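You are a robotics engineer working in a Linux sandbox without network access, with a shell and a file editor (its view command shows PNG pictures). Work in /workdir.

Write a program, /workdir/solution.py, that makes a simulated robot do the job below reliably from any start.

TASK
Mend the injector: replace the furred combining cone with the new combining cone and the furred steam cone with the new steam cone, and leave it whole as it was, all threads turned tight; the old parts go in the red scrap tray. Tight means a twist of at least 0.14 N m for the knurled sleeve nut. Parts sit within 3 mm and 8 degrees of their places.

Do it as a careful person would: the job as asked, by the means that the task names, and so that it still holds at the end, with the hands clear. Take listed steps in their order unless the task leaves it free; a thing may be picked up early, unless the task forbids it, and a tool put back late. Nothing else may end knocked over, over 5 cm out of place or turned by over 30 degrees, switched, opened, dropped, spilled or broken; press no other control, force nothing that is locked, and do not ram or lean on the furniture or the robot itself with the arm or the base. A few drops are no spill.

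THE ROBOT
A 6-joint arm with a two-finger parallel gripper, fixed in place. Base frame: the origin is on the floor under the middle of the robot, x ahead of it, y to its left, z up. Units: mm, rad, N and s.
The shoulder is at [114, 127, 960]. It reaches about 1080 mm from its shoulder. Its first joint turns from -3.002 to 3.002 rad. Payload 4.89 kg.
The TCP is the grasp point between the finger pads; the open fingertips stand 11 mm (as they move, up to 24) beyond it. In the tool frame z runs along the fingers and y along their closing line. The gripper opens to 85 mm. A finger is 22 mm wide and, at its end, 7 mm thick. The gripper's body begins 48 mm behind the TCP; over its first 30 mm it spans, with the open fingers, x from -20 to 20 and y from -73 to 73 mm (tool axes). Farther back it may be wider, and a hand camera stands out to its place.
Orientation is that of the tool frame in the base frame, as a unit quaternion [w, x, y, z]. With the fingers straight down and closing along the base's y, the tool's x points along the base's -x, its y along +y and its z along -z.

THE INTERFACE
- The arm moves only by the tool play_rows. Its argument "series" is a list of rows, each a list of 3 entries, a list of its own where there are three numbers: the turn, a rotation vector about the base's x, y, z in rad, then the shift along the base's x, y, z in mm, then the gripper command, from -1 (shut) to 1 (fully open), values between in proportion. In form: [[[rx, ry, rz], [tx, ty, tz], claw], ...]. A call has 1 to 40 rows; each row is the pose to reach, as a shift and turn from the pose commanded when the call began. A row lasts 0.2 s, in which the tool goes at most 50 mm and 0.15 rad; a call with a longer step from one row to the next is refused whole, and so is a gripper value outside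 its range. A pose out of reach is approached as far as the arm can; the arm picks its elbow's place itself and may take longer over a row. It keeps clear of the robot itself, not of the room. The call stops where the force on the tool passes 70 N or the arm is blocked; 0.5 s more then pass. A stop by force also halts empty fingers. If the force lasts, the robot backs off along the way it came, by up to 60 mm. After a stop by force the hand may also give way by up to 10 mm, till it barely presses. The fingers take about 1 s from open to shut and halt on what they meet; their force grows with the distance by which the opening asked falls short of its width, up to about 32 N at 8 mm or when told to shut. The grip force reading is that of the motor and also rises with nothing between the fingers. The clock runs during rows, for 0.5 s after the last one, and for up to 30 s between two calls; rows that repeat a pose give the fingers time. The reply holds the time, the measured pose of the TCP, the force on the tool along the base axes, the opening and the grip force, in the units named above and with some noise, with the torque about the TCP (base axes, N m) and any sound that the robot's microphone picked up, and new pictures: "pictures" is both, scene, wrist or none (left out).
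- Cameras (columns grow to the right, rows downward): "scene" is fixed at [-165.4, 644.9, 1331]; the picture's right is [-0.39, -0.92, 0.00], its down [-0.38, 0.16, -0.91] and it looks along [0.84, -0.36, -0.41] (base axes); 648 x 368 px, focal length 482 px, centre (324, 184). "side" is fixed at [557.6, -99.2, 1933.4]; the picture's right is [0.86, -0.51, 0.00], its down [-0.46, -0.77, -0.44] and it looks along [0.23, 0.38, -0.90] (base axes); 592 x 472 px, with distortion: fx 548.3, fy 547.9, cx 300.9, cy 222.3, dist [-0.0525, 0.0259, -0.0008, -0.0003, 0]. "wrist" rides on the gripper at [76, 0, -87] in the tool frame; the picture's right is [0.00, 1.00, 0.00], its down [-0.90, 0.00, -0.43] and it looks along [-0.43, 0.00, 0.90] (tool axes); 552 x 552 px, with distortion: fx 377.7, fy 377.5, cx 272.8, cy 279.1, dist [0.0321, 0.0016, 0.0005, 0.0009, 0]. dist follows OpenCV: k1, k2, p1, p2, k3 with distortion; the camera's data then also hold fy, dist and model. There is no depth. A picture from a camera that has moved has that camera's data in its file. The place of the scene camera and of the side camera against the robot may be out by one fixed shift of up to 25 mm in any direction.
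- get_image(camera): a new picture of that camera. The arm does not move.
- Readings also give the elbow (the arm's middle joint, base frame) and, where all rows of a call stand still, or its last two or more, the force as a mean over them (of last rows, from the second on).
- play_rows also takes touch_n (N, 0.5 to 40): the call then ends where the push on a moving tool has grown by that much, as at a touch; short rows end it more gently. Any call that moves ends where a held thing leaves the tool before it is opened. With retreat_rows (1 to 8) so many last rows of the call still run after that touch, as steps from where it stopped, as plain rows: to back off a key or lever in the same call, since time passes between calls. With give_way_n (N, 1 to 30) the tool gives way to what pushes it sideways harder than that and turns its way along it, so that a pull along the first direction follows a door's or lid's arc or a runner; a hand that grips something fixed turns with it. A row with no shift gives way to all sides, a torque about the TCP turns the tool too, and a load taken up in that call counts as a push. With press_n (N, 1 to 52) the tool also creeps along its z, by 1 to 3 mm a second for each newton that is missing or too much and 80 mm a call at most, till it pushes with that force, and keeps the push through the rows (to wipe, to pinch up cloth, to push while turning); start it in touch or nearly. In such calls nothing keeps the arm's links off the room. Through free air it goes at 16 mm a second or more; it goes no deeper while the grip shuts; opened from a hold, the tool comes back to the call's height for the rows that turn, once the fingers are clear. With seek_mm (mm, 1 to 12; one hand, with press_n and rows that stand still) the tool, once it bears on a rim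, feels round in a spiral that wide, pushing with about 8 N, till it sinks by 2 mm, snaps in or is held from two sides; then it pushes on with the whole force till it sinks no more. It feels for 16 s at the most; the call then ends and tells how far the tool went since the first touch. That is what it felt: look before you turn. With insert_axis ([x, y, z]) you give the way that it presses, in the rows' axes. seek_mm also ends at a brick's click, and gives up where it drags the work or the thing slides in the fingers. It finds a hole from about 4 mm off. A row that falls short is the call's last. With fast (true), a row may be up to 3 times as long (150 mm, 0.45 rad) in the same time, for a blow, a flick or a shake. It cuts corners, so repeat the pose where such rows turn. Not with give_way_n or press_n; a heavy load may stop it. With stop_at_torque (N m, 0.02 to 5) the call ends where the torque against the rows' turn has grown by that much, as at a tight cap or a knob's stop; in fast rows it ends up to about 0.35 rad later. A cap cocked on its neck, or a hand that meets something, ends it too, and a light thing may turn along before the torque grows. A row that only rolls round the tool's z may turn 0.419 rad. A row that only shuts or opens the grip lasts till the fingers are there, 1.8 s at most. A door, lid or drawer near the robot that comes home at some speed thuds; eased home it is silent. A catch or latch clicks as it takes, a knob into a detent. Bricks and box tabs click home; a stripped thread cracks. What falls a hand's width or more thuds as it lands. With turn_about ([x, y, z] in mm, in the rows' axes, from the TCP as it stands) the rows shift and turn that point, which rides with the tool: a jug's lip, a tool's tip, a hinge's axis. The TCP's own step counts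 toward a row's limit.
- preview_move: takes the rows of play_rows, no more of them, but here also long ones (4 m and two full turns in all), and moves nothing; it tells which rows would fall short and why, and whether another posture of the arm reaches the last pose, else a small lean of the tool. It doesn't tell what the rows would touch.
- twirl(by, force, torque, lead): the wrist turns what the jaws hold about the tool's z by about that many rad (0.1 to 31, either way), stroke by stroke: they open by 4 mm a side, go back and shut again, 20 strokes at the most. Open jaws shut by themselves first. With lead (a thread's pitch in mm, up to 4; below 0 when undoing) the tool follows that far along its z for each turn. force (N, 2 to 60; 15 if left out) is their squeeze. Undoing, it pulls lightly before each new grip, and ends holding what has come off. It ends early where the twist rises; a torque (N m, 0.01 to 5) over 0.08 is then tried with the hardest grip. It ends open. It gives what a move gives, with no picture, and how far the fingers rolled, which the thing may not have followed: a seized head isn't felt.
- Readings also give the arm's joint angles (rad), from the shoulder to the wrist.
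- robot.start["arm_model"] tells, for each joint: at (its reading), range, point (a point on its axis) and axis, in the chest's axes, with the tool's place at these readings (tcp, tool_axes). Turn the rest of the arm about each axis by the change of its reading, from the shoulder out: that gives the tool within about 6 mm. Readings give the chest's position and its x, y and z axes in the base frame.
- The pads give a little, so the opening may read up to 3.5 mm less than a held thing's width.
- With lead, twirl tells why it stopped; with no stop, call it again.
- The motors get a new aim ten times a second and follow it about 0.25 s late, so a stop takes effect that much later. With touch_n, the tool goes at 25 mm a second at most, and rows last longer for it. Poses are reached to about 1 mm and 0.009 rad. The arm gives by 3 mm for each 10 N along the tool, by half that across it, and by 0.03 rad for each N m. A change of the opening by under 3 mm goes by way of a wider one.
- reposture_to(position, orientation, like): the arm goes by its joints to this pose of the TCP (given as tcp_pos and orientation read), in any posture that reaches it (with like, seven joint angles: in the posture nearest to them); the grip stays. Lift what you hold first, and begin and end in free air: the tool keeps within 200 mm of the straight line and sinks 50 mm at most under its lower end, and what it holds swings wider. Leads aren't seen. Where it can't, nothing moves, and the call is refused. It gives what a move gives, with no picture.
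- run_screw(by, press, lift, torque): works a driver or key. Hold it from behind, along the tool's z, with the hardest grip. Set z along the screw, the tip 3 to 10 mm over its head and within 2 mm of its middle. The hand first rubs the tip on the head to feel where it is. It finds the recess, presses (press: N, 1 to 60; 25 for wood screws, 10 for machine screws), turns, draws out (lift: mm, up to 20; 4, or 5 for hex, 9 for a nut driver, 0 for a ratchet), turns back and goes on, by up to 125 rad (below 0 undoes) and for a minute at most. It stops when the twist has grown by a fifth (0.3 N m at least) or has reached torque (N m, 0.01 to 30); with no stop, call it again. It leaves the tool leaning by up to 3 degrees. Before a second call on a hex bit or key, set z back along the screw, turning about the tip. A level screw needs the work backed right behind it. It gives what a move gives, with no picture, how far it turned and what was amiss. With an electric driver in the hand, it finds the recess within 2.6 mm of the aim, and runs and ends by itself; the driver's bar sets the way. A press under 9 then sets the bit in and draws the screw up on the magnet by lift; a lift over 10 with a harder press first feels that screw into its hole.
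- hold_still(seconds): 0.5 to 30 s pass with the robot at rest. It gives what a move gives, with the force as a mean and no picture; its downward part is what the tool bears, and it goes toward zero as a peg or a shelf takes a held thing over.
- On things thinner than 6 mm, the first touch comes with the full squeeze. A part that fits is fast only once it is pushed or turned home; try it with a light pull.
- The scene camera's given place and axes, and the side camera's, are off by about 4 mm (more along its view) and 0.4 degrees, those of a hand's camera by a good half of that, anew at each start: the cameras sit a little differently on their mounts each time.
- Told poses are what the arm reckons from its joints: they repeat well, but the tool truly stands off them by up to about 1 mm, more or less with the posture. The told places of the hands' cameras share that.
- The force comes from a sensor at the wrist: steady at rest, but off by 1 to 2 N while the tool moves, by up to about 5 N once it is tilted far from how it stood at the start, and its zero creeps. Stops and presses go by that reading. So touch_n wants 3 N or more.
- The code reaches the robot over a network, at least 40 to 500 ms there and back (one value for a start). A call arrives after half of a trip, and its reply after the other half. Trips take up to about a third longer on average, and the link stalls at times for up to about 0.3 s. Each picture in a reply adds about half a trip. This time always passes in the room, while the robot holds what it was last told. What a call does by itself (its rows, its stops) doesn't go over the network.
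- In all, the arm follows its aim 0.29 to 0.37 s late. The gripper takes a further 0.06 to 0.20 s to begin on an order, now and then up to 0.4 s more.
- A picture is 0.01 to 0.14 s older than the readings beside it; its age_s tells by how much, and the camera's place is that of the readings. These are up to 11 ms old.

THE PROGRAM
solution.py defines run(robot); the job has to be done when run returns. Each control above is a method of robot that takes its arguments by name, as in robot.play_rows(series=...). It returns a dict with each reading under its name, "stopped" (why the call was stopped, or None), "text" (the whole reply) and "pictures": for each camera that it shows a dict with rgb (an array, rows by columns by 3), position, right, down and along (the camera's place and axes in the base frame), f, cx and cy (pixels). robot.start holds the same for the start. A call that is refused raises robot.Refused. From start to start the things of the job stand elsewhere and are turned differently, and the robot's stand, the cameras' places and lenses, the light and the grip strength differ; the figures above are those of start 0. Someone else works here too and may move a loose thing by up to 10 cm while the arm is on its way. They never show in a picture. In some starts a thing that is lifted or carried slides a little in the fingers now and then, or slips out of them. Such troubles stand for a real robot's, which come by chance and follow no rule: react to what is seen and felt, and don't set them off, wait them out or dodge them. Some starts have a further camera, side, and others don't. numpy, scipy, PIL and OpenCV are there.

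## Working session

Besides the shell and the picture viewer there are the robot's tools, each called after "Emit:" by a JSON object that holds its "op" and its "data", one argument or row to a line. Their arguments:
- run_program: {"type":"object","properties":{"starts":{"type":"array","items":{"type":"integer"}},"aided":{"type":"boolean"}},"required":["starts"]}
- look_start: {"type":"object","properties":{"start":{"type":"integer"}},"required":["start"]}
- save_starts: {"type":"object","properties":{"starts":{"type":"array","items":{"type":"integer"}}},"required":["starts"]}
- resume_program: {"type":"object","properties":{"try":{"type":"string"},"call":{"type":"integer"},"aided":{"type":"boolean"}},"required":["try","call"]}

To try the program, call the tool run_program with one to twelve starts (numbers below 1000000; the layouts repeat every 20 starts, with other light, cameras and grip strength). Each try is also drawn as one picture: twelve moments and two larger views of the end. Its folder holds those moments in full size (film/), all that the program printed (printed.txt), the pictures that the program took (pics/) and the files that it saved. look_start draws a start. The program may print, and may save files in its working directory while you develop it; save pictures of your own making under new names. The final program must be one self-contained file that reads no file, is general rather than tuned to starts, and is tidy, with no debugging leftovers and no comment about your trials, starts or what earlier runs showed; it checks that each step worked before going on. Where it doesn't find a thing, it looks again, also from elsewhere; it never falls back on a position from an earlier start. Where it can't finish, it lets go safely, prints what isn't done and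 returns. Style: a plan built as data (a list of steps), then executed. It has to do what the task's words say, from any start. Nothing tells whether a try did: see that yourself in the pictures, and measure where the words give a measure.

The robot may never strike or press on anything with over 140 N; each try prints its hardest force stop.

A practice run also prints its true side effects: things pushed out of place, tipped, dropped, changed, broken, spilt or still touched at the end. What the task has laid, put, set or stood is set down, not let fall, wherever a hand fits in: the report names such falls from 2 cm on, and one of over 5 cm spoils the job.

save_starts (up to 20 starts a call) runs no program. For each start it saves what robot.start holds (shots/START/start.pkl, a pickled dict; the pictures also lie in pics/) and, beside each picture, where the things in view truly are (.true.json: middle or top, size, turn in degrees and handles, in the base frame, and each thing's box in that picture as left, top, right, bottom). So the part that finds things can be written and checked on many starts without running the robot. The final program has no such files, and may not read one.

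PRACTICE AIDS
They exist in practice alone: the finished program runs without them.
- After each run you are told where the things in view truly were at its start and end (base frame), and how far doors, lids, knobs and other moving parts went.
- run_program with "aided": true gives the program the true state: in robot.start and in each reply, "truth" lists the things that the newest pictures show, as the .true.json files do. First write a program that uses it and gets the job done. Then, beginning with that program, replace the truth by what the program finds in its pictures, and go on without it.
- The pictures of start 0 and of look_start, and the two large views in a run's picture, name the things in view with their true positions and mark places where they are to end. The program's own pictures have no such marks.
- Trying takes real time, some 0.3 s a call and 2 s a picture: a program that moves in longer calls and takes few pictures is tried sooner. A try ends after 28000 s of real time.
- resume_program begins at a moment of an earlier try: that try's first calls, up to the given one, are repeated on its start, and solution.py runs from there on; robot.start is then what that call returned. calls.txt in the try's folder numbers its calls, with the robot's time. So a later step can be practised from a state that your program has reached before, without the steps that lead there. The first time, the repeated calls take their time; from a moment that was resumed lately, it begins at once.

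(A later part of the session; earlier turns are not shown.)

```bash
cd /workdir && cat src/3_bench.py src/4_arm.py
```

```text
# ---------------------------------------------------------------- the map of the bench

Post = namedtuple("Post", "top radius")  # an upright cylinder; top is the middle of its upper end


class Bench:
    """What stands where, from a survey: level prisms for large things and posts for small ones."""
    HEIGHT_WEIGHT = 3  # heights are known better than outlines, so a gap above a thing counts more

    def __init__(self, views, centre, height):
        self.views, self.height, self.area = views, height, Area(centre, 480, 1.5)
        self.slabs = {slab: find_slab(views, slab, self.area, height) for slab in (TRAY, BASE, BOARD)}
        for slab in (TRAY, BASE):
            if self.slabs[slab] is None:
                raise Mishap(f"the {slab.name} is not in view")
        self.map_prisms()
        self.sockets = self.find_sockets()
        self.loose = [Post(spot + UP * 18, 10) for colour in ("brass", "furred") for spot in self.spots(colour)]

    def spots(self, colour, others=()):
        """Where small things of this colour lie about, apart from those already known."""
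        return [spot for spot in colour_spots(self.views, colour, self.height, others)
                if spot[2] < self.height + 48 and self.area.look_up(self.searchable, spot)]

    def rectangle(self, slab, length, width):
        mask = np.zeros((self.area.size,) * 2, np.uint8)
        if self.slabs[slab] is not None:
            corners = self.slabs[slab].rim(length, width)
            cv2.fillConvexPoly(mask, cv2.convexHull((16 * self.area.cells(corners)).astype(np.int32)), 1, shift=4)
        return mask > 0

    def distance_to(self, mask):
        return np.minimum(cv2.distanceTransform((~mask).astype(np.uint8), cv2.DIST_L2, 5), 1000) * self.area.step

    def large_patches(self, mask, radius):
        """Those patches of the mask that are somewhere as wide as a disc of this radius."""
        mask = cv2.morphologyEx(mask.astype(np.uint8), cv2.MORPH_OPEN, disc(2))
        _, labels = cv2.connectedComponents(mask)
        return np.isin(labels, np.unique(labels[self.distance_to(mask == 0) > radius]))

    def depth_behind_edge(self, wood):
        """Per cell: how far it lies behind the bench's straight front edge."""
        places = self.area.places(np.moveaxis(np.indices(wood.shape)[::-1], 0, -1))
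        normals = level(heading(self.slabs[BASE].centre) + np.arange(-0.9, 0.9, 0.015))[:, :2]
        edges, inner = np.percentile(places[wood][::17] @ normals.T, (0.5, 8), axis=0)
        best = np.argmin(inner - edges)
        return places @ normals[best] - edges[best]

    def map_prisms(self):
        seen = sum(view.flatten(view.free, self.area, self.height) for view in self.views)
        wood = sum(view.flatten(view.free * view.wood, self.area, self.height) for view in self.views)
        plain = self.large_patches((wood > 0.6 * seen) & (seen > 0.9), 20)
        self.depth = depth = self.depth_behind_edge(plain)
        tray, base, board = (self.rectangle(slab, slab.length, slab.width) for slab in (TRAY, BASE, BOARD))
        inside = self.rectangle(TRAY, TRAY.length - 14, TRAY.width - 14)
        pipes = self.rectangle(BASE, *PIPES[:2])
        off_slabs = self.distance_to(tray | base | board) > 12
        strange = self.large_patches((wood < 0.7) & (depth > 5) & off_slabs, 15)
        _, regions = cv2.connectedComponents((~strange).astype(np.uint8))
        tall = regions != self.area.look_up(regions, self.slabs[BASE].centre)
        prisms = ((TRAY_FLOOR, tray), (TRAY.height, tray & ~inside), (BASE.height, base),
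                  (PIPES[2], pipes), (BOARD.height, board), (TALL, tall))
        self.rises = np.array([rise for rise, _ in prisms], np.float32)
        self.distances = np.stack([self.distance_to(mask) - self.distance_to(~mask) for _, mask in prisms], axis=-1)
        self.spare = np.minimum(self.distance_to(~plain), np.minimum(depth, self.distances.min(axis=-1)))
        self.searchable = (depth > -5) & ~tall & ~pipes

    def find_sockets(self):
        """The board's sockets; of its two ways round, the one that puts them on dark holes."""
        board = self.slabs[BOARD]
        if board is None:
            return []
        ways = [[Post(board.centre + way * along * level(board.yaw) + UP * rise, radius)
                 for along, radius, rise in BOARD_SOCKETS] for way in (1, -1)]
        views = [view for view in self.views if all(view.shows(posts[-1].top) for posts in ways)]
        return min(ways, key=lambda posts: sum(view.sample(view.bright, posts[-1].top + 2 * spokes(UP, 8)).mean()
                                               for view in views))

    def floors(self, spot):
        """Heights of the level surfaces on which something at this spot may rest."""
        gaps = self.area.look_up(self.distances, spot)
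        rises = [rise for rise, gap in zip(self.rises, gaps) if gap < 8 and rise < TRAY.height]
        return self.height + np.array(rises + ([0] if gaps[:-1].min() > -8 else []), float)

    def in_tray(self, point):
        return self.area.look_up(self.distances, point)[0] < 0

    def spare_spots(self, near, count):
        """Points on the bare bench with much room round them, not far from a given one."""
        places = near * (1, 1, 0) + grid(*[np.arange(-240, 241, 20)] * 2, [self.height])
        room = np.min([self.area.look_up(self.spare, places)]
                      + [np.hypot(*(places - post.top)[:, :2].T) - post.radius for post in self.loose], axis=0)
        merit = (np.minimum(room, 55) + np.minimum(self.area.look_up(self.depth, places), 150) / 6
                 - np.linalg.norm(places - near, axis=1) / 15)
        return places[np.argsort(-merit)[:count]]

    def forget_loose(self, point, radius):
        self.loose = [post for post in self.loose if np.hypot(*(post.top - point)[:2]) > radius]

    def clearance(self, points, target=None):
        """Distance of each point from all that stands here, bar the posts at the target."""
        rise = self.HEIGHT_WEIGHT * (points[..., 2] - self.height)
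        over = rise[..., None] - self.HEIGHT_WEIGHT * self.rises
        least = np.minimum(rise, np.maximum(self.area.look_up(self.distances, points), over).min(axis=-1))
        column = Post(self.slabs[BASE].centre + UP * COLUMN[1], COLUMN[0])
        for top, radius in self.sockets + self.loose + [column]:
            if target is None or np.hypot(*(top - target)[:2]) > radius - 3:
                beside = np.hypot(points[..., 0] - top[0], points[..., 1] - top[1]) - radius
                least = np.minimum(least, np.maximum(beside, self.HEIGHT_WEIGHT * (points[..., 2] - top[2])))
        return least

    def tray_stands_still(self, view):
        """Whether the view shows the tray's red all round its rim, where the survey had it."""
        rim = self.slabs[TRAY].rim(TRAY.length - 14, TRAY.width - 14) + UP * TRAY.height
        shown = view.sample(view.free, rim) > 0.5
        return shown.mean() > 0.4 and view.sample(view.red.astype(np.float32), rim)[shown].mean() > 0.88


# ---------------------------------------------------------------- the arm

Posture = namedtuple("Posture", "slack turn roll joints")
Load = namedtuple("Load", "part hold")


class Reach:
    """The arm's kinematics in closed form, with its sizes taken from the robot's own model."""
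    NEAREST = 270  # with the forearm's end any nearer, the elbow swings back into the robot's body

    def __init__(self, start):
        model = start["arm_model"]
        points, axes = np.array(model["point"]), np.array(model["axis"])
        base, shoulder, _, elbow, forearm, wrist, flange = points
        self.origin = np.array(start["chest position"]) + base @ np.array(start["chest axes"])
        self.length = sum(np.linalg.norm(np.cross(link, axes[1])) for link in (elbow - shoulder, forearm - elbow))
        self.offset = (wrist - base) @ axes[1]
        self.link = abs((flange - wrist) @ axes[5])
        self.hand = (np.array(model["tcp"]) - wrist) @ axes[6]
        self.roll_limit = model["range"][6][1]

    def posture(self, tool):
        """Reach to spare, first and last joint angle, and the places of the three wrist joints."""
        x, z = tool.axes[..., 0], tool.axes[..., 2]
        wrist = tool.tcp - self.hand * z - self.origin
        radius = np.maximum(np.hypot(wrist[..., 0], wrist[..., 1]), self.offset)
        turn = heading(wrist) - np.arcsin(self.offset / radius)
        side = level(turn + np.pi / 2)
        inward = unit(np.cross(side, z))
        forearm = wrist + self.link * inward - self.offset * side
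        roll = np.arctan2((np.cross(inward, x) * z).sum(axis=-1), (inward * x).sum(axis=-1))
        joints = self.origin + np.stack([wrist, wrist + self.link * inward, forearm], axis=-2)
        slack = np.minimum(self.length - np.linalg.norm(forearm, axis=-1),
                           np.linalg.norm(forearm[..., :2], axis=-1) - self.NEAREST)
        return Posture(slack, turn, roll, joints)

    def above(self, tool, rise):
        """The pose raised by rise, or by as much as the arm can reach."""
        while rise > 0 and self.posture(shifted(tool, UP * rise)).slack < 3:
            rise -= 2
        return shifted(tool, UP * rise)

    def blendable(self, tool):
        """A pose as place, tilt and yaw; the yaw is wound so that the wrist stays in its range."""
        swing = np.cross(-UP, tool.axes[:, 2])
        tilt = swing / np.sinc(np.arccos(np.clip(-tool.axes[2, 2], -1, 1)) / np.pi)
        yaw = heading(Rotation.from_rotvec(-tilt).apply(tool.axes[:, 1])) - np.pi / 2
        posture = self.posture(tool)
        wound = posture.turn - posture.roll
        return np.array([*tool.tcp, *tilt[:2], wound + wrap(yaw - wound)])


def path_through(corners):
    """Tool poses, one row of motion apart, through blendable poses; it lingers at each corner."""
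    states = []
    for start, end in zip(corners, corners[1:]):
        change = end - start
        rows = int(np.ceil(max(np.linalg.norm(change[:3]) / 36, (np.hypot(*change[3:5]) + abs(change[5])) / 0.135)))
        if rows:
            states += list(np.linspace(start, end, rows + 1)[1:]) + [end]
    states = np.array(states or corners[-1:])
    tilts = Rotation.from_rotvec(np.pad(states[:, 3:5], ((0, 0), (0, 1)))).as_matrix()
    return ToolPose(states[:, :3], tilts @ tool_axes(states[:, 5]))


class Arm:
    """The robot's controls, the newest readings and what the hand holds."""
    STILL = (np.zeros(3), np.zeros(3))

    def __init__(self, robot):
        self.robot, self.reading = robot, robot.start
        self.claw, self.load = 1.0, None

    @property
    def tool(self):
        w, x, y, z = self.reading["orientation"]
        return ToolPose(np.array(self.reading["tcp_pos"], float), Rotation.from_quat([x, y, z, w]).as_matrix())

    @property
    def opening(self):
        return self.reading["gripper_width"]

    @property
    def twist(self):
        return self.reading["ft_torque"][2]

    def command(self, control, **arguments):
        """Make one call; gives why it stopped early, or None."""
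        try:
            self.reading = getattr(self.robot, control)(**arguments)
        except self.robot.Refused as refusal:
            raise Mishap(f"a move was refused ({refusal})") from refusal
        return self.reading["stopped"]

    def play(self, rows, **options):
        series = [[np.asarray(turn).tolist(), np.asarray(shift).tolist(), self.claw] for turn, shift in rows]
        stopped = self.command("play_rows", series=series, **options)
        if self.load and stopped:
            self.command("hold_still", seconds=0.6)
        if self.load and not self.spans(self.load.part, 4):
            part, self.load = self.load.part, None
            raise Mishap(f"the {part.name} slipped out of the fingers")
        return stopped

    def spans(self, part, tolerance):
        return abs(self.opening - 2 * part.shape.radius) < tolerance

    def follow(self, path):
        while len(path.tcp):
            start = self.tool
            turns = Rotation.from_matrix(path.axes[:40] @ start.axes.T).as_rotvec()
            count = np.append(np.linalg.norm(turns, axis=1) > 2.8, True).argmax()
            if stopped := self.play(zip(turns[:count], path.tcp[:count] - start.tcp)):
                raise Mishap(f"a move was stopped ({stopped})")
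            if np.linalg.norm(self.tool.tcp - path.tcp[count - 1]) > 8:
                raise Mishap("the arm fell short of its goal")
            path = entry(path, slice(count, None))

    def slide_to(self, goal, step, **options):
        """Line up with the goal, then go straight up or down to it; gives why it stopped, or None."""
        start = self.tool
        turn, shift = Rotation.from_matrix(goal.axes @ start.axes.T).as_rotvec(), goal.tcp - start.tcp
        count = int(np.clip(np.ceil(abs(shift[2]) / step), 1, 38))
        return self.play([(turn, shift * (1, 1, share)) for share in np.linspace(0, 1, count + 1)], **options)

    def feel_to(self, goal, step):
        """Go down to the goal unless something is touched; tells whether it was."""
        return self.slide_to(goal, step, touch_n=TOUCH_FORCE) is not None

    def press(self, force, **options):
        self.play([self.STILL] * 6, press_n=force, insert_axis=[0, 0, -1], **options)

    def set_opening(self, opening):
        self.load, claw = None, float(np.clip(opening / 42.5 - 1, -1, 1))
        if claw != self.claw:
            self.claw = claw
            self.play([self.STILL])

    def roll(self, angle, rise, step, **options):
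        """Turn the hand about the upright and raise it, in rows of this much turn."""
        shares = np.linspace(0, 1, int(np.ceil(abs(angle) / step)) + 1)[1:]
        return self.play([(UP * angle * share, UP * rise * share) for share in shares], **options)

    def gives_to_pull(self):
        """Pull lightly upwards; the hand stays up only if what it holds comes along."""
        before = self.tool.tcp[2]
        self.play([(np.zeros(3), UP * rise) for rise in (1.2, 2.4, 3.6)])
        if self.tool.tcp[2] > before + 2:
            return True
        self.play([(np.zeros(3), -UP * 3.6)])
        return False

    def picture(self):
        self.play([self.STILL], pictures="wrist")
        return self.reading["pictures"]["wrist"]
```

```bash
cd /workdir && cat src/5_planner.py src/7_plan.py
```

```text
# ---------------------------------------------------------------- choosing poses and ways

ALL_ROUND = np.arange(0, 2 * np.pi, np.pi / 12)
WRIST_SHELL = 62 * np.vstack([spokes(UP, 8), 0.7 * (spokes(UP, 8) - UP), -UP])


def rotated(axes, vectors):
    return np.einsum("...ij,...j->...i", axes, vectors)


class Planner:
    """Rates candidate tool poses by the room they leave and picks the best."""

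    def __init__(self, reach, bench, eye):
        self.reach, self.bench, self.eye = reach, bench, eye

    def room(self, tools, openings, target=None, headroom=0):
        """Per pose: the least margin to the things about, to full stretch and to the wrist's stop."""
        hand = hand_points(*map(round, openings))
        posture = self.reach.posture(tools)
        shells = (posture.joints[:, :, None] + WRIST_SHELL).reshape(len(tools.tcp), -1, 3)
        padding = np.append(hand[:, 2] < -15, np.ones(shells.shape[1])).astype(np.float32)
        clearances = []
        for first in range(0, len(shells), 200):
            (tcp, axes), shell = entry(tools, slice(first, first + 200)), shells[first:first + 200]
            points = np.concatenate([tcp[:, None] + hand @ axes.transpose(0, 2, 1), shell], axis=1, dtype=np.float32)
            points[..., 2] -= 7 * padding
            clearances.append((self.bench.clearance(points, target) - 3 * padding).min(axis=1))
        slack = self.reach.posture(shifted(tools, UP * headroom)).slack
        return np.min([np.concatenate(clearances), slack - 5,
                       100 * (self.reach.roll_limit - 0.1 - np.abs(posture.roll))], axis=0)

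    def ease(self, tools, room):
        """A mild liking for ample room and an unwound wrist."""
        return 0.03 * np.minimum(room, 30) - 0.25 * np.abs(self.reach.posture(tools).roll)

    def route(self, start, goal, opening, loaded):
        """The shortest of a few ways up, round and down again that keeps clear; a load stays over the bench."""
        ends = np.array([self.reach.blendable(start), self.reach.blendable(goal)])
        injector = self.bench.slabs[BASE].centre
        open_air = injector - 200 * level(heading(injector))

        def cost(path):
            tightness = np.maximum(18 - self.room(shifted(path, -UP * 22), (opening,), headroom=22), 0)
            overhang = np.maximum(60 - self.bench.area.look_up(self.bench.depth, path.tcp), 0)
            return len(path.tcp) + 0.02 * (tightness ** 2).sum() + 0.03 * loaded * overhang.sum()

        paths = []
        for pull, rise in itertools.product((0, 0.3, 0.7), (0, 130, 180, 240, 340)):
            raised = ends.copy()
            raised[:, 2] = np.maximum(raised[:, 2], self.bench.height + rise)
            pulled = raised.copy()
            pulled[:, :2] += pull * (open_air[:2] - raised[:, :2])
            paths += [path_through([ends[0], raised[0], *pulled, raised[1], ends[1]])]
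            paths += [path_through([ends[0], *pulled, ends[1]])] if pull else []
        return min(paths, key=cost)

    def vantages(self, target, opening, count, distances=(75, 120)):
        """Poses from which the camera sees the target unhindered, from differing sides."""
        yaw, lean, *offset = grid(ALL_ROUND[::2], (0, 0.3, -0.3, 0.55, -0.55), (30, 75), (0, 50, -50), distances).T
        axes = tool_axes(yaw, lean)
        tools = ToolPose(target - rotated(axes, np.transpose(offset)), axes)
        sights = tools.tcp + axes @ self.eye - target
        lines = target + unit(sights)[:, None] * np.arange(12, 150, 6)[:, None]
        room = self.room(shifted(tools, -UP * 22), (opening,), headroom=22)
        merit = (np.minimum(room, 18) / 4 + np.minimum(self.bench.clearance(lines, target).min(axis=1), 14) / 6
                 - np.linalg.norm(sights, axis=1) / 100 - np.abs(lean) + self.ease(tools, room))
        for _ in range(count):
            best = merit.argmax()
            yield entry(tools, best)
            merit -= 3 * np.maximum(1 - np.linalg.norm(unit(sights) - unit(sights[best]), axis=1) / 0.75, 0)

    def grasp(self, shape, pose, most_cant):
        """The best way to grip a part's head from above, if possible with a small enough cant."""
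        tip = fingertip(2 * shape.radius)
        if is_upright(pose):
            yaw, lean, depth, aside = grid(ALL_ROUND, (0, 0.17, -0.17, 0.35, -0.35, 0.55, -0.55),
                                           shape.depths, (0, 6, -6)).T
            points, off_centre = pose.at + depth[:, None] * pose.axis, np.abs(aside)
        else:
            yaws = ALL_ROUND if pose.axis[2] > 0.8 else heading(pose.axis) + np.array([0, np.pi])
            yaw, lean, depth = grid(yaws, np.linspace(-0.8, 0.8, 9), shape.head * np.array([0.35, 0.5, 0.75, 1])).T
            aside, off_centre = PAD_HALF_WIDTH * np.sign(lean.round(3)), 0
            points = pose.at + depth[:, None] * pose.axis
            points[:, 2] = np.maximum(underside(shape, pose) + FLOOR_GAP, points[:, 2] - 9)
        axes = tool_axes(yaw, lean)
        tools = ToolPose(points - axes[..., 0] * aside[:, None] - axes[..., 2] * tip, axes)
        head = (pose.at + np.linspace(0, shape.head, 30)[:, None] * pose.axis - tools.tcp[:, None]) @ axes
        gripped = (np.abs(head[..., 0]) < PAD_HALF_WIDTH) & (np.abs(head[..., 2] - tip + PAD_LENGTH / 2) < PAD_LENGTH / 2)
        cant = np.arccos(np.clip(axes[..., 2] @ pose.axis, -1, 1))
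        room = self.room(tools, (2 * shape.radius, shape.jaws), middle(shape, pose), HOVER)
        merit = (np.minimum(room, 4.5) + 4 * np.minimum(gripped.mean(axis=1), 0.75) - 0.1 * off_centre
                 - 1.5 * cant - 0.5 * (cant > 0.05) - 1.5 * (cant > most_cant) + self.ease(tools, room))
        if room[merit.argmax()] < -6:
            raise Mishap("there is no room for the fingers")
        return entry(tools, merit.argmax())

    def upright(self, hold, at, opening, sweep=0.0):
        """The best pose that stands what is held at a place, with room to turn it by sweep."""
        yaw, turned = grid(ALL_ROUND, np.linspace(0, sweep, 9 if sweep else 1)).T
        tools = carrying(hold, Pose(at, -UP), level(yaw + turned))
        room = self.room(tools, (opening,), at, HOVER / 2)
        merit = (np.minimum(room, 6) + self.ease(tools, room)).reshape(len(ALL_ROUND), -1).min(axis=1)
        return entry(tools, np.flatnonzero(turned == 0)[merit.argmax()])

    def placement(self, shape, hold, spots):
        """The best tool pose to set what is held on one of the spots: standing, else lying handily."""
        options = []
        for (rank, spot), angle in itertools.product(enumerate(spots), ALL_ROUND):
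            closing = level(angle + np.pi / 2)
            for axis, next_axes in ((-UP, tool_axes(angle)), (level(angle), tool_axes(angle + np.pi, -0.8)),
                                    (-level(angle), tool_axes(angle, -0.8)), (UP, tool_axes(angle, 0.8))):
                tool = carrying(hold, resting(shape, spot, axis, spot[2]), closing)
                if tool.axes[2, 2] < -0.62:
                    options.append((*tool, spot + UP * 18 - 24 * next_axes[:, 2], next_axes, -3 * axis[2] - 0.03 * rank))
        tcp, axes, next_tcp, next_axes, liking = map(np.array, zip(*options))
        tools = ToolPose(tcp, axes)
        room = self.room(tools, (2 * shape.radius, shape.jaws), headroom=HOVER)
        next_room = self.room(ToolPose(next_tcp, next_axes), (shape.jaws,), headroom=HOVER)
        merit = np.minimum(room, 4) + np.clip(next_room, -15, 25) / 6 + liking + self.ease(tools, room)
        return entry(tools, merit.argmax())


# ---------------------------------------------------------------- the plan

Step = namedtuple("Step", "text action arguments")

PLAN = [
    Step("find the injector and map the bench", Job.find_bench, ()),
    Step("calibrate the wrist camera", Job.calibrate, ()),
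    Step("find the new combining cone", Job.find_spare, (NEW_COMBINING,)),
    Step("find the new steam cone", Job.find_spare, (NEW_STEAM,)),
    Step("unscrew the sleeve nut and stand it aside", Job.park, (NUT,)),
    Step("put the furred steam cone in the scrap tray", Job.scrap, (OLD_STEAM,)),
    Step("put the furred combining cone in the scrap tray", Job.scrap, (OLD_COMBINING,)),
    Step("fit the new combining cone", Job.fit, (NEW_COMBINING,)),
    Step("fit the new steam cone", Job.fit, (NEW_STEAM,)),
    Step("screw the sleeve nut on tight", Job.screw_on, (NUT,)),
    Step("take the hand clear", Job.withdraw, ()),
]


def carry_out(job, step):
    """Try a step until it has worked, looking afresh after each mishap; tells whether it has."""
    for attempt in range(ATTEMPTS):
        try:
            if attempt:
                job.regroup()
            step.action(job, *step.arguments)
            return True
        except Mishap as mishap:
            print(f"{step.text}: {mishap}")
    return False


def run(robot):
    job = Job(robot)
    for index, step in enumerate(PLAN):
        if not carry_out(job, step):
            job.let_go()
            print("Not done: " + "; ".join(left.text for left in PLAN[index:]))
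            return
    print("The injector is mended.")
```

```bash
cd /workdir && cat src/6_job.py
```

```text
# ---------------------------------------------------------------- the job

class Job:
    """What is known of the work, and the actions that the plan is made of."""

    def __init__(self, robot):
        self.arm, self.reach = Arm(robot), Reach(robot.start)
        self.start = self.arm.tool
        self.pictures = robot.start["pictures"]
        self.optics = Optics(self.pictures["wrist"])
        self.bench = self.planner = None
        self.injector = None  # the foot of its axis
        self.stack = [BODY, OLD_COMBINING, OLD_STEAM, NUT]
        self.top = None       # height of the uppermost face on the injector, over the bench
        self.poses = {}       # of the loose parts, as last seen or put down
        self.surveys = 0

    # ------------------------------------------------------------ moving and looking

    def go(self, goal):
        if self.planner:
            self.arm.follow(self.planner.route(self.arm.tool, goal, self.arm.opening, bool(self.arm.load)))
        else:
            self.arm.follow(path_through([self.reach.blendable(self.arm.tool), self.reach.blendable(goal)]))

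    def rise(self):
        if stopped := self.arm.slide_to(self.reach.above(self.arm.tool, HOVER), 8):
            raise Mishap(f"lifting was stopped ({stopped})")

    def look(self, goal=None):
        if goal is not None:
            self.go(goal)
        picture = self.arm.picture()
        return View(picture, self.arm.tool, self.arm.opening, self.optics)

    def look_round(self, target, count, **options):
        return [self.look(goal) for goal in self.planner.vantages(target, self.arm.opening, count, **options)]

    def adopt(self, bench):
        eye = (np.array(self.pictures["wrist"]["position"]) - self.start.tcp) @ self.start.axes
        self.bench, self.planner = bench, Planner(self.reach, bench, eye)
        foot = bench.slabs[BASE].centre
        if self.injector is None or np.linalg.norm(foot - self.injector) > 4:
            self.injector = foot

    def survey(self, centre, height):
        """Views of the bench from a row of stations high over it; each survey stands somewhere else."""
        along = (0, 65, -65)[self.surveys % 3]
        self.surveys += 1
        distance = np.hypot(*centre[:2])
        stations = []
        for offset, lean in ((260, 0), (130, 0.22), (0, 0), (-130, 0.22), (-260, 0)):
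            yaw = heading(centre) + (offset + along) / distance
            place = min(distance - 90, 760) * level(yaw) + UP * (height + TALL + 45)
            stations.append(ToolPose(place, tool_axes(yaw, lean)))
        if not self.arm.load:
            self.arm.set_opening(0)
        if heading(self.arm.tool.tcp) < heading(centre):
            stations.reverse()
        return [self.look(station) for station in stations]

    def spot_face(self, view, shape, guess, reach):
        spot, clarity = spot_rings(view, shape, guess, reach)
        if clarity < LEAST_CLARITY:
            raise Mishap("a part is no longer where it was")
        return spot

    def sight_injector(self):
        """Measure the injector's axis anew on the face of its top part."""
        face = self.injector + UP * self.top
        views = self.look_round(face, 2)
        spots = [self.spot_face(view, self.stack[-1].shape, face, 6) for view in views]
        face, miss = triangulate(views, spots, face[2], 0.5)
        if miss > 1.2:
            raise Mishap("two views of the injector disagree")
        self.injector = np.append(face[:2], self.bench.height)

    def feel_top(self, highest, force=None):
        """Touch the top of the injector with shut fingers, and press on it if asked; gives its z."""
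        self.arm.set_opening(0)
        tips = Hold(np.array([0, 0, fingertip(0)]), 0.0)
        goal = self.planner.upright(tips, self.injector + UP * highest, 0)
        self.go(self.reach.above(goal, 12))
        if not self.arm.feel_to(shifted(goal, -UP * min(highest - MOUTH.seat + 4, 62)), 1.5):
            raise Mishap("the injector is no longer where it was")
        height = held_pose(self.arm.tool, tips).at[2]
        if force:
            self.arm.press(force)
            self.arm.slide_to(shifted(self.arm.tool, UP * 6), 3)
            self.arm.feel_to(shifted(self.arm.tool, -UP * 12), 1.5)
            height = held_pose(self.arm.tool, tips).at[2]
        self.rise()
        return height

    def note(self, part, pose):
        """Enter a loose part in the map."""
        centre = middle(part.shape, pose)
        radius = part.shape.radius if abs(pose.axis[2]) > 0.8 else part.shape.length / 2
        self.poses[part] = pose
        self.bench.forget_loose(centre, part.shape.length / 2)
        self.bench.loose.append(Post(np.append(centre[:2], np.concatenate(outline(part.shape, pose))[:, 2].max()), radius + 1))

    def others(self, part):
        return [(other.shape, pose) for other, pose in self.poses.items() if other is not part]

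    def inspect(self, part, spot):
        """The exact pose of the part near a spot, or None if something else lies there."""
        views, floors = self.look_round(spot, 3), self.bench.floors(spot)
        fits = {rival: fit_part(views, rival, spot, floors, self.others(part))
                for rival in PARTS if rival.colour == part.colour}
        pose, overlap = fits[part]
        if overlap < max(LEAST_OVERLAP, *(fit[1] for fit in fits.values())):
            return None
        if is_upright(pose):
            spots = [spot_rings(view, part.shape, pose.at, 3)[0] for view in views]
            face, miss = triangulate(views, spots, pose.at[2], 0.5)
            pose = Pose(face, -UP) if miss < 1 else pose
        return pose

    def likely_spots(self, part):
        """The survey's patches of the part's colour that may be the part, the likeliest first."""
        rated, others = [], self.others(part)
        for spot in self.bench.spots(part.colour, others):
            overlap = fit_part(self.bench.views, part, spot, self.bench.floors(spot), others)[1]
            if overlap > 0.2:
                rated.append((overlap - np.linalg.norm(spot - self.injector) / 1000, spot))
        return [spot for _, spot in sorted(rated, key=lambda rating: -rating[0])]

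    def on_injector(self, part):
        return part is self.stack[-1] or self.top > self.stack[-1].shape.seat + 4

    def locate(self, part):
        if self.on_injector(part):
            return Pose(self.injector + UP * self.top, -UP)
        known = self.poses.pop(part, None)
        if known and is_upright(known):
            return known
        for spot in [middle(part.shape, known)] if known else self.likely_spots(part)[:4]:
            if pose := self.inspect(part, spot):
                return pose
        raise Mishap(f"the {part.name} was not found")

    # ------------------------------------------------------------ handling parts

    def last_look(self, part, pose):
        """Make sure from right over a part that it is still there, and correct its place."""
        view = self.look()
        if is_upright(pose):
            return Pose(self.spot_face(view, part.shape, pose.at, 4), pose.axis)
        if Silhouettes([view], part, middle(part.shape, pose), self.others(part)).overlap(pose) < 0.35:
            raise Mishap(f"the {part.name} is no longer where it was")
        return pose

    def pick(self, part, most_cant):
        shape, mounted = part.shape, self.on_injector(part)
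        seen = self.locate(part)
        self.bench.forget_loose(middle(shape, seen), shape.length / 2)
        threaded = mounted and part is NUT
        if threaded:
            hold = Hold(np.array([0, 0, fingertip(2 * shape.radius) - shape.depths[0]]), 0.0)
            grasp = self.planner.upright(hold, seen.at, shape.jaws, STROKE)
        else:
            grasp = self.planner.grasp(shape, seen, most_cant)
        self.arm.set_opening(shape.jaws)
        self.go(self.reach.above(grasp, HOVER))
        pose = self.last_look(part, seen)
        grasp = shifted(grasp, pose.at - seen.at)
        if mounted:
            self.injector = np.append(pose.at[:2], self.bench.height)
        if self.arm.feel_to(shifted(grasp, UP * 4), 4) or self.arm.feel_to(grasp, 1.5):
            if self.arm.tool.tcp[2] > grasp.tcp[2] + 3:
                raise Mishap(f"the fingers met something on the way to the {part.name}")
            self.arm.slide_to(shifted(self.arm.tool, UP * 1.5), 1.5)
        hold = hold_of(self.arm.tool, pose)
        self.arm.set_opening(0)
        if not self.arm.spans(part, 1.6):
            self.arm.set_opening(max(shape.jaws, self.arm.opening + 6))
            raise Mishap(f"the fingers did not close on the {part.name}")
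        if threaded:
            self.undo_thread()
        self.arm.load = Load(part, hold)
        if part is self.stack[-1]:
            self.stack.pop()
        self.top = self.stack[-1].shape.seat
        self.rise()

    def grip_anew(self, angle):
        """Let go of the nut, wind the hand back by an angle and grip at the same height again."""
        height = self.arm.tool.tcp[2]
        self.arm.set_opening(SLEEVE.jaws + 2)
        self.arm.roll(angle, height - self.arm.tool.tcp[2], 0.38)
        self.arm.set_opening(0)

    def undo_thread(self):
        """Unscrew the gripped nut until a light pull lifts it."""
        for _ in range(MOST_STROKES):
            self.arm.roll(STROKE, THREAD_PITCH * STROKE / (2 * np.pi), 0.3)
            if self.arm.gives_to_pull():
                return
            self.grip_anew(-STROKE)
        self.arm.set_opening(SLEEVE.jaws)
        raise Mishap("the sleeve nut does not come off")

    def tighten_thread(self):
        """Screw the gripped nut down with a light push, slowly once it is snug; tells whether it came tight."""
        start, snug = self.arm.tool, False
        for _ in range(MOST_STROKES):
            if snug:
                at_rest = self.arm.twist
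                if self.arm.roll(-0.6, -1, 0.015, stop_at_torque=TIGHT_TORQUE) and self.arm.twist - at_rest > LEAST_TORQUE:
                    return True
                snug = False
            else:
                snug = self.arm.roll(-STROKE, -1 - THREAD_PITCH * STROKE / (2 * np.pi), 0.112, stop_at_torque=SNUG_TORQUE)
            self.grip_anew(self.reach.posture(self.arm.tool).roll - self.reach.posture(start).roll)
        return False

    def carry(self, goal):
        """Bring the held part over the place where this tool pose puts it; gives the pose, set right for any slide."""
        part, hold = self.arm.load
        self.go(self.reach.above(goal, HOVER))
        self.arm.load = Load(part, fit_hold(self.look(), part.shape, hold))
        return carrying(self.arm.load.hold, held_pose(goal, hold), goal.axes[:, 1])

    def release(self):
        self.arm.set_opening(self.arm.load.part.shape.jaws)
        self.rise()

    def set_down(self, spots):
        part = self.arm.load.part
        goal = self.carry(self.planner.placement(part.shape, self.arm.load.hold, spots))
        touched = self.arm.feel_to(shifted(goal, UP * 14), 4) or self.arm.feel_to(shifted(goal, -UP * 8), 1.5)
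        if not touched or self.arm.tool.tcp[2] > goal.tcp[2] + 9:
            raise Mishap(f"the {part.name} found no footing")
        self.note(part, held_pose(goal, self.arm.load.hold))
        self.release()

    def put_aside(self):
        self.set_down(self.bench.spare_spots(self.injector, 16))

    def take(self, part, most_cant):
        """Get the part into the hand at no more than this cant, setting it down in between if need be."""
        for _ in range(4):
            if not self.arm.load:
                self.pick(part, most_cant)
            if abs(self.arm.load.hold.cant) <= most_cant:
                return
            self.put_aside()
        raise Mishap(f"the {part.name} could not be gripped the right way round")

    def bring_onto_injector(self, part, way_in, sweep=0.0):
        """Lower the held part onto the injector until it bears."""
        seat = self.injector + UP * part.shape.seat
        goal = self.carry(self.planner.upright(self.arm.load.hold, seat, part.shape.jaws, sweep))
        if not (self.arm.feel_to(shifted(goal, UP * (way_in + 8)), 4) or self.arm.feel_to(shifted(goal, -UP * 8), 1.5)):
            raise Mishap(f"the {part.name} did not meet the injector")
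        self.arm.press(SEATING_FORCE)
        if self.arm.tool.tcp[2] > goal.tcp[2] + way_in - 2:
            self.arm.press(SEATING_FORCE, seek_mm=4)
        if self.arm.tool.tcp[2] > goal.tcp[2] + way_in - 2:
            raise Mishap(f"the {part.name} does not go on")

    def check_seated(self, part, force=None):
        self.top = self.feel_top(part.shape.seat + 10, force) - self.bench.height
        if abs(self.top - part.shape.seat) > 1.5:
            raise Mishap(f"the {part.name} sits {self.top - part.shape.seat:+.1f} mm off its seat")
        self.stack.append(part)

    # ------------------------------------------------------------ steps

    def find_bench(self):
        """Look out over the room, first where the scene camera points, until tray and injector show."""
        camera = self.pictures["scene"]
        aim = heading(np.array(camera["position"]) + 1100 * np.array(camera["along"]))
        self.arm.set_opening(0)
        views, area, heights = [], Area(np.zeros(3), 1300, 5), self.start.tcp[2] - np.arange(180, 520, 7)
        for turn in (0.05, 0.25, 0.45, 0.7, -0.2, -0.5, -0.8, -1.1, 1.0, 1.3, 1.6):
            yaw = np.clip(aim + turn, -2.5, 2.5)
            views.append(self.look(ToolPose(620 * level(yaw) + UP * (self.start.tcp[2] + 60), tool_axes(yaw, 0.3))))
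            height = len(views) > 2 and find_bench_height(views, area, heights)
            if height and (base := find_slab(views, BASE, area, height)):
                views = self.survey(base.centre, height + 10)
                height = find_bench_height(views, Area(base.centre, 480, 3), height + np.arange(-42, 43, 3)) or height
                return self.adopt(Bench(views, base.centre, height))
        raise Mishap("the injector and the scrap tray were not found")

    def calibrate(self):
        """Learn the camera's mount and the bench's height by viewing and touching the sleeve nut."""
        face, outward = self.injector + UP * SLEEVE.seat, heading(self.injector)
        views, spots = [], []
        self.arm.set_opening(45)
        for turn, height, inward in ((0, 110, 50), (1.5, 100, 40), (1.5, 50, 10), (0, 50, 10), (-1.5, 50, 10), (-1.5, 100, 40)):
            views.append(self.look(ToolPose(face + UP * height - inward * level(outward), tool_axes(outward + turn))))
            spots.append(self.spot_face(views[-1], SLEEVE, face, 16 if len(views) < 3 else 9))
            face = triangulate(views, spots, face[2], 5)[0]
        pixels = [view.pixels(spot) for view, spot in zip(views, spots)]
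        face = solve_mount(views, pixels, face, 20)[0]
        self.injector = face - UP * SLEEVE.seat
        face[2] = self.feel_top(SLEEVE.seat + 8)
        face, misfit = solve_mount(views, pixels, face, 0.2)
        if misfit > 1:
            self.optics.mount[:] = 0
            raise Mishap("the views of the sleeve nut disagree")
        for view in self.bench.views:
            view.place_camera()
        self.injector, self.top = face - UP * SLEEVE.seat, SLEEVE.seat
        self.adopt(Bench(self.bench.views, self.injector, self.injector[2]))

    def find_spare(self, part):
        self.note(part, self.locate(part))

    def park(self, part):
        self.take(part, np.pi)
        self.put_aside()

    def scrap(self, part):
        self.take(part, np.pi)
        tray = self.bench.slabs[TRAY]
        if not self.bench.tray_stands_still(self.look_round(tray.centre + UP * TRAY.height, 1, distances=(170, 220))[0]):
            raise Mishap("the scrap tray has been moved")
        spots = tray.points(grid((-28, 28, 0), (0, -15, 15))) + UP * TRAY_FLOOR
        self.set_down([spot for spot in spots if self.bench.clearance(spot + UP * 10) > 18] or spots)
        view = self.look()
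        round_it = middle(part.shape, self.poses[part]) + grid(*[np.arange(-28, 29, 2)] * 2, [0])
        if 4 * (view.sample(view.furred * view.free, round_it) > 0.5).sum() < 40:
            raise Mishap(f"the {part.name} does not show in the tray")

    def fit(self, part):
        self.sight_injector()
        self.take(part, MOST_CANT)
        self.bring_onto_injector(part, part.shape.length - part.shape.head)
        self.release()
        self.check_seated(part, SEATING_FORCE)

    def screw_on(self, part):
        self.sight_injector()
        self.take(part, 0.06)
        self.bring_onto_injector(part, 16, -STROKE)
        self.arm.load = None
        tight = self.tighten_thread()
        self.arm.set_opening(part.shape.jaws)
        self.rise()
        if not tight:
            raise Mishap(f"the {part.name} does not come tight")
        self.check_seated(part)

    def withdraw(self):
        yaw = heading(self.injector)
        self.go(ToolPose(self.injector - 220 * level(yaw) + UP * (TALL + 20), tool_axes(yaw)))

    # ------------------------------------------------------------ when things go wrong

    def regroup(self):
        """Back off and find out afresh where everything is."""
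        if self.bench:
            self.rise()
            self.adopt(Bench(self.survey(self.injector, self.bench.height), self.injector, self.bench.height))
            if self.top is not None and not self.arm.load:
                self.top = self.feel_top(self.stack[-1].shape.seat + 45) - self.bench.height

    def let_go(self):
        """Leave the hand empty and clear of the work."""
        if self.bench:
            with suppress(Mishap):
                self.rise()
                if self.arm.load:
                    self.put_aside()
            with suppress(Mishap):
                self.withdraw()
```

```bash
cd /workdir && cat dev.py p1.py off.py tools.py lg t6.py build.sh; ls runs | tail -12; ls runs/015_start4 | head -20; ls runs/015_start4 | wc -l; df -h /workdir | tail -1
```

```text
# ================================================================ development logging
import pickle as _pk, time as _tm
np.set_printoptions(precision=2, suppress=True, linewidth=220)
_S = {"n": 0, "truth": {}, "job": None, "t": 0}
def _log(*a):
    with open("log.txt", "a") as f: print(*a, file=f)
def _fmt(x):
    if isinstance(x, (Part, Slab)): return x.name
    if isinstance(x, Shape): return f"shape{x.length}"
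    if isinstance(x, ToolPose):
        if x.tcp.ndim > 1: return f"path[{len(x.tcp)}]"
        return f"<{x.tcp.round(1)} yaw{np.degrees(heading(x.axes[:,1])-np.pi/2):.0f} tilt{np.degrees(np.arccos(np.clip(-x.axes[2,2],-1,1))):.0f}>"
    if isinstance(x, View): return f"v{x._n}"
    if isinstance(x, Hold): return f"Hold({x.at.round(2)},{np.degrees(x.cant):.1f}deg)"
    if isinstance(x, (list, tuple)): return "(" + ", ".join(map(_fmt, x[:7])) + ")"
    if isinstance(x, (float, np.floating)): return f"{x:.3f}"
    if isinstance(x, Area) or (isinstance(x, np.ndarray) and x.size > 12): return ""
    if isinstance(x, (Job, Planner, Bench, Arm)) or callable(x): return ""
    return str(x)
def _trace(owner, name, enter=False):
    f = owner[name] if isinstance(owner, dict) else getattr(owner, name)
    def g(*a, **k):
        if enter: _log(f"== {name}", _fmt(a))
        t = _tm.process_time(); r = f(*a, **k)
        if not enter: _log(f"   . {name}", _fmt(a), "->", _fmt(r), f"[{_tm.process_time()-t:.1f}s]" if _tm.process_time()-t > 0.5 else "")
        return r
    owner.__setitem__(name, g) if isinstance(owner, dict) else setattr(owner, name, g)
for _n in ("spot_rings", "triangulate", "solve_mount", "fit_part", "fit_hold", "find_bench_height"): _trace(globals(), _n)
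for _n in ("grasp", "upright", "placement"): _trace(Planner, _n)
for _n in ("tray_stands_still",): _trace(Bench, _n)
for _n in ("pick", "survey", "sight_injector", "inspect", "set_down", "bring_onto_injector", "check_seated", "regroup", "let_go"): _trace(Job, _n, True)
for _n in ("feel_top", "last_look"): _trace(Job, _n)
_view_init = View.__init__
def _vi(self, picture, tool, opening, optics):
    _view_init(self, picture, tool, opening, optics); self._n = _S["n"]
    _pk.dump(dict(pic={**picture, "rgb": cv2.imencode(".png", picture["rgb"])[1]}, tool=tuple(tool), opening=opening, mount=optics.mount.copy(), cast=optics.cast, truth=dict(_S["truth"])), open(f"v{self._n}.pkl", "wb"))
View.__init__ = _vi
_adopt = Job.adopt
def _ad(self, bench):
    _adopt(self, bench)
    _log("   . bench", bench.height, {s.name: p and (p.centre[:2].round(1).tolist(), round(float(np.degrees(p.yaw)))) for s, p in bench.slabs.items()}, [p.top.round().tolist() for p in bench.loose], "mount", self.optics.mount * [1, 1, 1, 1e3, 1e3, 1e3], "views", [v._n for v in bench.views])
Job.adopt = _ad
_route = Planner.route
def _rt(self, start, goal, opening, loaded):
    p = _route(self, start, goal, opening, loaded); r = self.room(p, (opening,))
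    if r.min() < 3: _log("   ! route room", r.min().round(0), "at", r.argmin(), "of", len(r))
    return p
Planner.route = _rt
_room = Planner.grasp
def _gr(self, shape, pose, most):
    g = _room(self, shape, pose, most)
    _log("   . room", self.room(ToolPose(g.tcp[None], g.axes[None]), (2 * shape.radius, shape.jaws), middle(shape, pose), HOVER), _fmt(hold_of(g, pose)))
    return g
Planner.grasp = _gr
_cmd = Arm.command
def _c(self, control, **k):
    r = _cmd(self, control, **k); R = self.reading; _S["n"] += 1
    o = {a: b for a, b in k.items() if a not in ("series", "insert_axis")}
    tr = ""
    if R.get("pictures") and R.get("truth"):
        _S["truth"].update({t["name"]: t for t in R["truth"]})
        if self.load:
            for t in R["truth"]:
                if t["name"].endswith(self.load.part.name):
                    _log("   . TRUE HOLD middle", ((np.array(t["centre"]) - self.tool.tcp) @ self.tool.axes).round(1), "believed", (self.load.hold.at + held_axis(self.load.hold.cant) * self.load.part.shape.length / 2).round(1), "tilt", t["tilt"], "believed", round(float(np.degrees(np.arccos(np.clip(-held_pose(self.tool, self.load.hold).axis[2], -1, 1))))))
        tr = "|| " + " ".join(f"[{t['name'].replace(' cone','').replace('knurled sleeve ','').replace('combining','comb')} {t['centre']} t{t['tilt']}]" for t in R["truth"] if t["name"].endswith(("cone", "sleeve nut", "injector body")) and "centre" in t)
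    extra = " ".join(l for l in R["text"].split("\n") if not l.startswith(("chest", "elbow", "joint", "orient", "t:", "tcp", "ft_", "gripper", "grasp", "mean", "stopped", "pictures", "wrist")))[:260]
    _log(f"{_S['n']} t{R['t']:.0f} {control[:4]}{len(k.get('series', ''))} {o or ''} {_fmt(self.tool)} roll{R['joint angles'][-1]:.2f} w{R['gripper_width']} F{R['ft_force']} T{R['ft_torque'][2]}", ("STOP " + r[:70]) if r else "", extra, tr)
    return r
Arm.command = _c
_co = carry_out
def carry_out(job, step):
    _log("#####", step.text); return _co(job, step)
_print = print
def print(*a, **k):
    if not k: _log("PRINT", *a); _print(f"[{_S['n']}]", *a)
    else: _print(*a, **k)
import re
def sub(f, a, b, n=1):
    p=f'/workdir/src/{f}'; import glob; p=glob.glob(p+'*')[0]; s=open(p).read()
    assert s.count(a)>=1, (f, a[:60])
    assert n==0 or s.count(a)==n, (f, a[:60], s.count(a))
    open(p,'w').write(s.replace(a,b))
def between(f, a, b, new):
    import glob; p=glob.glob(f'/workdir/src/{f}*')[0]; s=open(p).read()
    i=s.index(a); j=s.index(b,i+1) if b else len(s)
    open(p,'w').write(s[:i]+new+s[j:])
from tools import *
import time
exec(''.join(open(f).read() for f in sorted(glob.glob('/workdir/src/[1-6]*.py'))))
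def O(s): return Optics(load(s if s not in (25,31) else {25:5,31:11}[s])['pictures']['wrist'])
def V(run,n,mount):
    x=X(run,n);l=x['last'];q=l['orientation']
    return View(x['pic'],ToolPose(np.array(l['tcp_pos']),Rotation.from_quat(q[1:]+q[:1]).as_matrix()),l['gripper_width'],mount)
np.set_printoptions(precision=2,suppress=True,linewidth=200)
def draw_bench(b,extra=()):
    num=sum(np.stack([v.flatten(np.exp(v.log[...,c])*v.free,b.area,b.height) for c in range(3)],-1) for v in b.views)
    den=sum(v.flatten(v.free,b.area,b.height) for v in b.views)
    im=np.clip(num/np.maximum(den,1e-3)[...,None],0,255).astype(np.uint8).copy()
    cols=[(255,128,128),(255,255,255),(0,255,255),(255,128,0),(255,255,0),(255,0,255)]
    for k,c in enumerate(cols):
        cv2.drawContours(im,cv2.findContours((b.distances[...,k]<0).astype(np.uint8),cv2.RETR_LIST,cv2.CHAIN_APPROX_SIMPLE)[0],-1,c,1)
    cv2.drawContours(im,cv2.findContours((b.spare>35).astype(np.uint8),cv2.RETR_LIST,cv2.CHAIN_APPROX_SIMPLE)[0],-1,(0,160,0),1)
    for ps,c in ((b.sockets,(0,0,255)),(b.loose,(0,255,0))):
        for p in ps: cv2.circle(im,tuple(int(x) for x in b.area.cells(p.top)),int(p.radius/b.area.step),c,1)
    for p in extra: cv2.drawMarker(im,tuple(int(x) for x in b.area.cells(p)),(255,255,255),cv2.MARKER_CROSS,5)
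    return im[::-1].copy()
def L(run,n,op=None):
    x=pickle.load(open(glob.glob(f'/workdir/runs/{run}/v{n}.pkl')[0],'rb'));x['pic']['rgb']=cv2.imdecode(x['pic']['rgb'],1)
    if op is None:
        op=Optics.__new__(Optics);op.cast=x['cast'];op.mount=x['mount']
    v=View(x['pic'],ToolPose(*x['tool']),x['opening'],op);v.truth=x['truth'];v.n=n
    v.rgb=cv2.undistort(x['pic']['rgb'],v.lens,np.array(x['pic']['dist'],float));return v
import pickle,json,glob,cv2,numpy as np
def load(s): return pickle.load(open(f'/workdir/shots/{s}/start.pkl','rb'))
def truth(s):
    seen={}
    for f in glob.glob(f'/workdir/shots/{s}/pics/*.true.json'):
        for t in json.load(open(f))['things']: seen[t['name']]=t
    return seen
def proj(p,X):
    X=np.atleast_2d(np.array(X,float))-np.array(p['position'])
    x=X@np.array(p['right']);y=X@np.array(p['down']);z=X@np.array(p['along'])
    x=x/z;y=y/z
    d=p.get('dist',[0]*5); r2=x*x+y*y
    k=1+d[0]*r2+d[1]*r2*r2+d[4]*r2**3
    xd=x*k+2*d[2]*x*y+d[3]*(r2+2*x*x); yd=y*k+d[2]*(r2+2*y*y)+2*d[3]*x*y
    return np.stack([p['f']*xd+p['cx'],p.get('fy',p['f'])*yd+p['cy']],1)
def ortho(p,x0,x1,y0,y1,z,res):
    xs=np.arange(x0,x1,res);ys=np.arange(y1,y0,-res)
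    X,Y=np.meshgrid(xs,ys)
    uv=proj(p,np.stack([X.ravel(),Y.ravel(),np.full(X.size,z)],1)).reshape(X.shape+(2,)).astype(np.float32)
    return cv2.remap(p['rgb'],uv[...,0],uv[...,1],cv2.INTER_CUBIC)
def sheet(ims,cols,name,labels=None):
    h=max(i.shape[0] for i in ims); w=max(i.shape[1] for i in ims)
    rows=-(-len(ims)//cols)
    out=np.zeros((rows*h,cols*w,3),np.uint8)
    for k,i in enumerate(ims):
        r,c=divmod(k,cols); out[r*h:r*h+i.shape[0],c*w:c*w+i.shape[1]]=i if i.ndim==3 else i[...,None]
        if labels: cv2.putText(out,str(labels[k]),(c*w+4,r*h+16),0,0.5,(255,255,0),1)
    cv2.imwrite(f'/workdir/viz/{name}.png',out[:,:,::-1])
def crop(im,u,v,r,z):
    M=np.array([[z,0,-(u-r)*z],[0,z,-(v-r)*z]],float)
    return cv2.warpAffine(im,M,(int(2*r*z),int(2*r*z)),flags=cv2.INTER_CUBIC)
def X(run,n): return pickle.load(open(glob.glob(f'/workdir/runs/{run}*/x_{n}.pkl')[0],'rb'))
def ray(p,uv):
    K=np.array([[p['f'],0,p['cx']],[0,p.get('fy',p['f']),p['cy']],[0,0,1.]])
    n=cv2.undistortPoints(np.array(uv,float).reshape(-1,1,2),K,np.array(p.get('dist',[0.]*5),float)).reshape(-1,2)
    d=n[:,:1]*np.array(p['right'])+n[:,1:]*np.array(p['down'])+np.array(p['along'])
    return d/np.linalg.norm(d,axis=1,keepdims=True)
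def tri(obs):
    A=np.zeros((3,3));b=np.zeros(3)
    for p,uv in obs:
        d=ray(p,uv)[0];M=np.eye(3)-np.outer(d,d);A+=M;b+=M@np.array(p['position'])
    return np.linalg.solve(A,b)
def onz(p,uv,z):
    d=ray(p,uv);o=np.array(p['position']);return o+d*((z-o[2])/d[:,2:])
#!/usr/bin/env python3
# lg run from to [t]  -> compact log
import sys,re,glob
run,a,b=sys.argv[1],int(sys.argv[2]),int(sys.argv[3]); opt=sys.argv[4] if len(sys.argv)>4 else ''
n=0
for l in open(f'/workdir/runs/{run}/log.txt'):
    l=l.rstrip(); m=re.match(r'(\d+) t',l)
    if m: n=int(m[1])
    if not a<=n<=b: continue
    if m:
        l,_,tr=l.partition('||')
        l=l.replace("{'pictures': 'wrist'}",'PIC').replace('the force on the tool changed by as much as was ask','touch').replace('stopped in ','').replace("{'touch_n': 4}",'T4')
        if 'q' in opt and not any(k in l for k in ('STOP','press','T4')) and not ('PIC' in l and 't' in opt): continue
        if 'q' in opt and re.search(r' 120[3-6]\.|  ?124[3-6]\.',l) and 'STOP' not in l: continue
        if 'f' not in opt: l=re.sub(r' F\[.*?\]','',l)
        if 't' in opt:
            key=sys.argv[5] if len(sys.argv)>5 else ''
            l+=' '.join(x for x in re.findall(r'\[[a-z ]+ \[.*?\] t\d+\]',tr) if key in x).replace('.0','')
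    elif 'q' in opt and any(k in l for k in ('spot_rings','. upright')): continue
    l=re.sub(r'fit_part \(\((v\d+).*?\), ([a-z ]+),.*->',r'fit_part \1 \2 ->',l)
    l=re.sub(r' +',' ',l).replace('(, ','(').replace('[ ','[')
    print(l[:230])
from off import *
import re
ims=[];lab=[]
SH={42:SLEEVE,22:STEAM,28:COMBINING}
def overlay(v,shape,hold,r=50,z=4):
    u=v.pixels(v.tool.tcp+v.tool.axes@(hold.at+held_axis(hold.cant)*shape.length/2*0.6))
    if shape is SLEEVE: r,z=80,2.5
    im=crop(v.rgb,u[0],u[1],r,z); im=np.clip(im*1.4,0,255).astype(np.uint8); p=held_pose(v.tool,hold); ar=spokes(p.axis,24)
    for rings,c in ((shape.rings,(0,255,0)),([shape.pieces[0][-1],shape.pieces[-1][-1]],(255,0,255))):
        for d,rad in rings:
            for q in (v.pixels(p.at+d*p.axis+rad*ar)-u+r)*z: cv2.circle(im,(int(q[0]+.5),int(q[1]+.5)),1,c,-1)
    return im
if __name__=='__main__':
  for run in ('009_start4','009_start17'):
    for l in open(f'runs/{run}/log.txt'):
        m=re.search(r'fit_hold \(v(\d+), shape(\d+), Hold\(\[(.*?)\],(.*?)deg',l)
        if m and int(m[1])<220 and int(m[1])!=70:
            v=L(run,int(m[1])); h=Hold(np.array(m[3].split(),float),np.radians(float(m[4])))
            ims.append(overlay(v,SH[int(m[2])],h)); lab.append(run[4:]+' '+m[1])
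  sheet(ims,4,'a',lab)
#!/bin/bash
cd /workdir; cat src/[1-7]*.py > solution.py
[ "$1" = dev ] && cat dev.py >> solution.py
python3 -c "import ast;ast.parse(open('solution.py').read())" && wc -l solution.py
011_start4
012_start4
013_start4
014_start4
015_start0
015_start1
015_start14
015_start17
015_start4
015_start5
015_start7
015_start9
calls.txt
film
film.png
log.txt
pics
printed.txt
solution.py
v102.pkl
v104.pkl
v11.pkl
v110.pkl
v113.pkl
v119.pkl
v121.pkl
v127.pkl
v129.pkl
v13.pkl
v131.pkl
v133.pkl
v139.pkl
112
/dev/vda        252G  2.9G   79G   4% /
```

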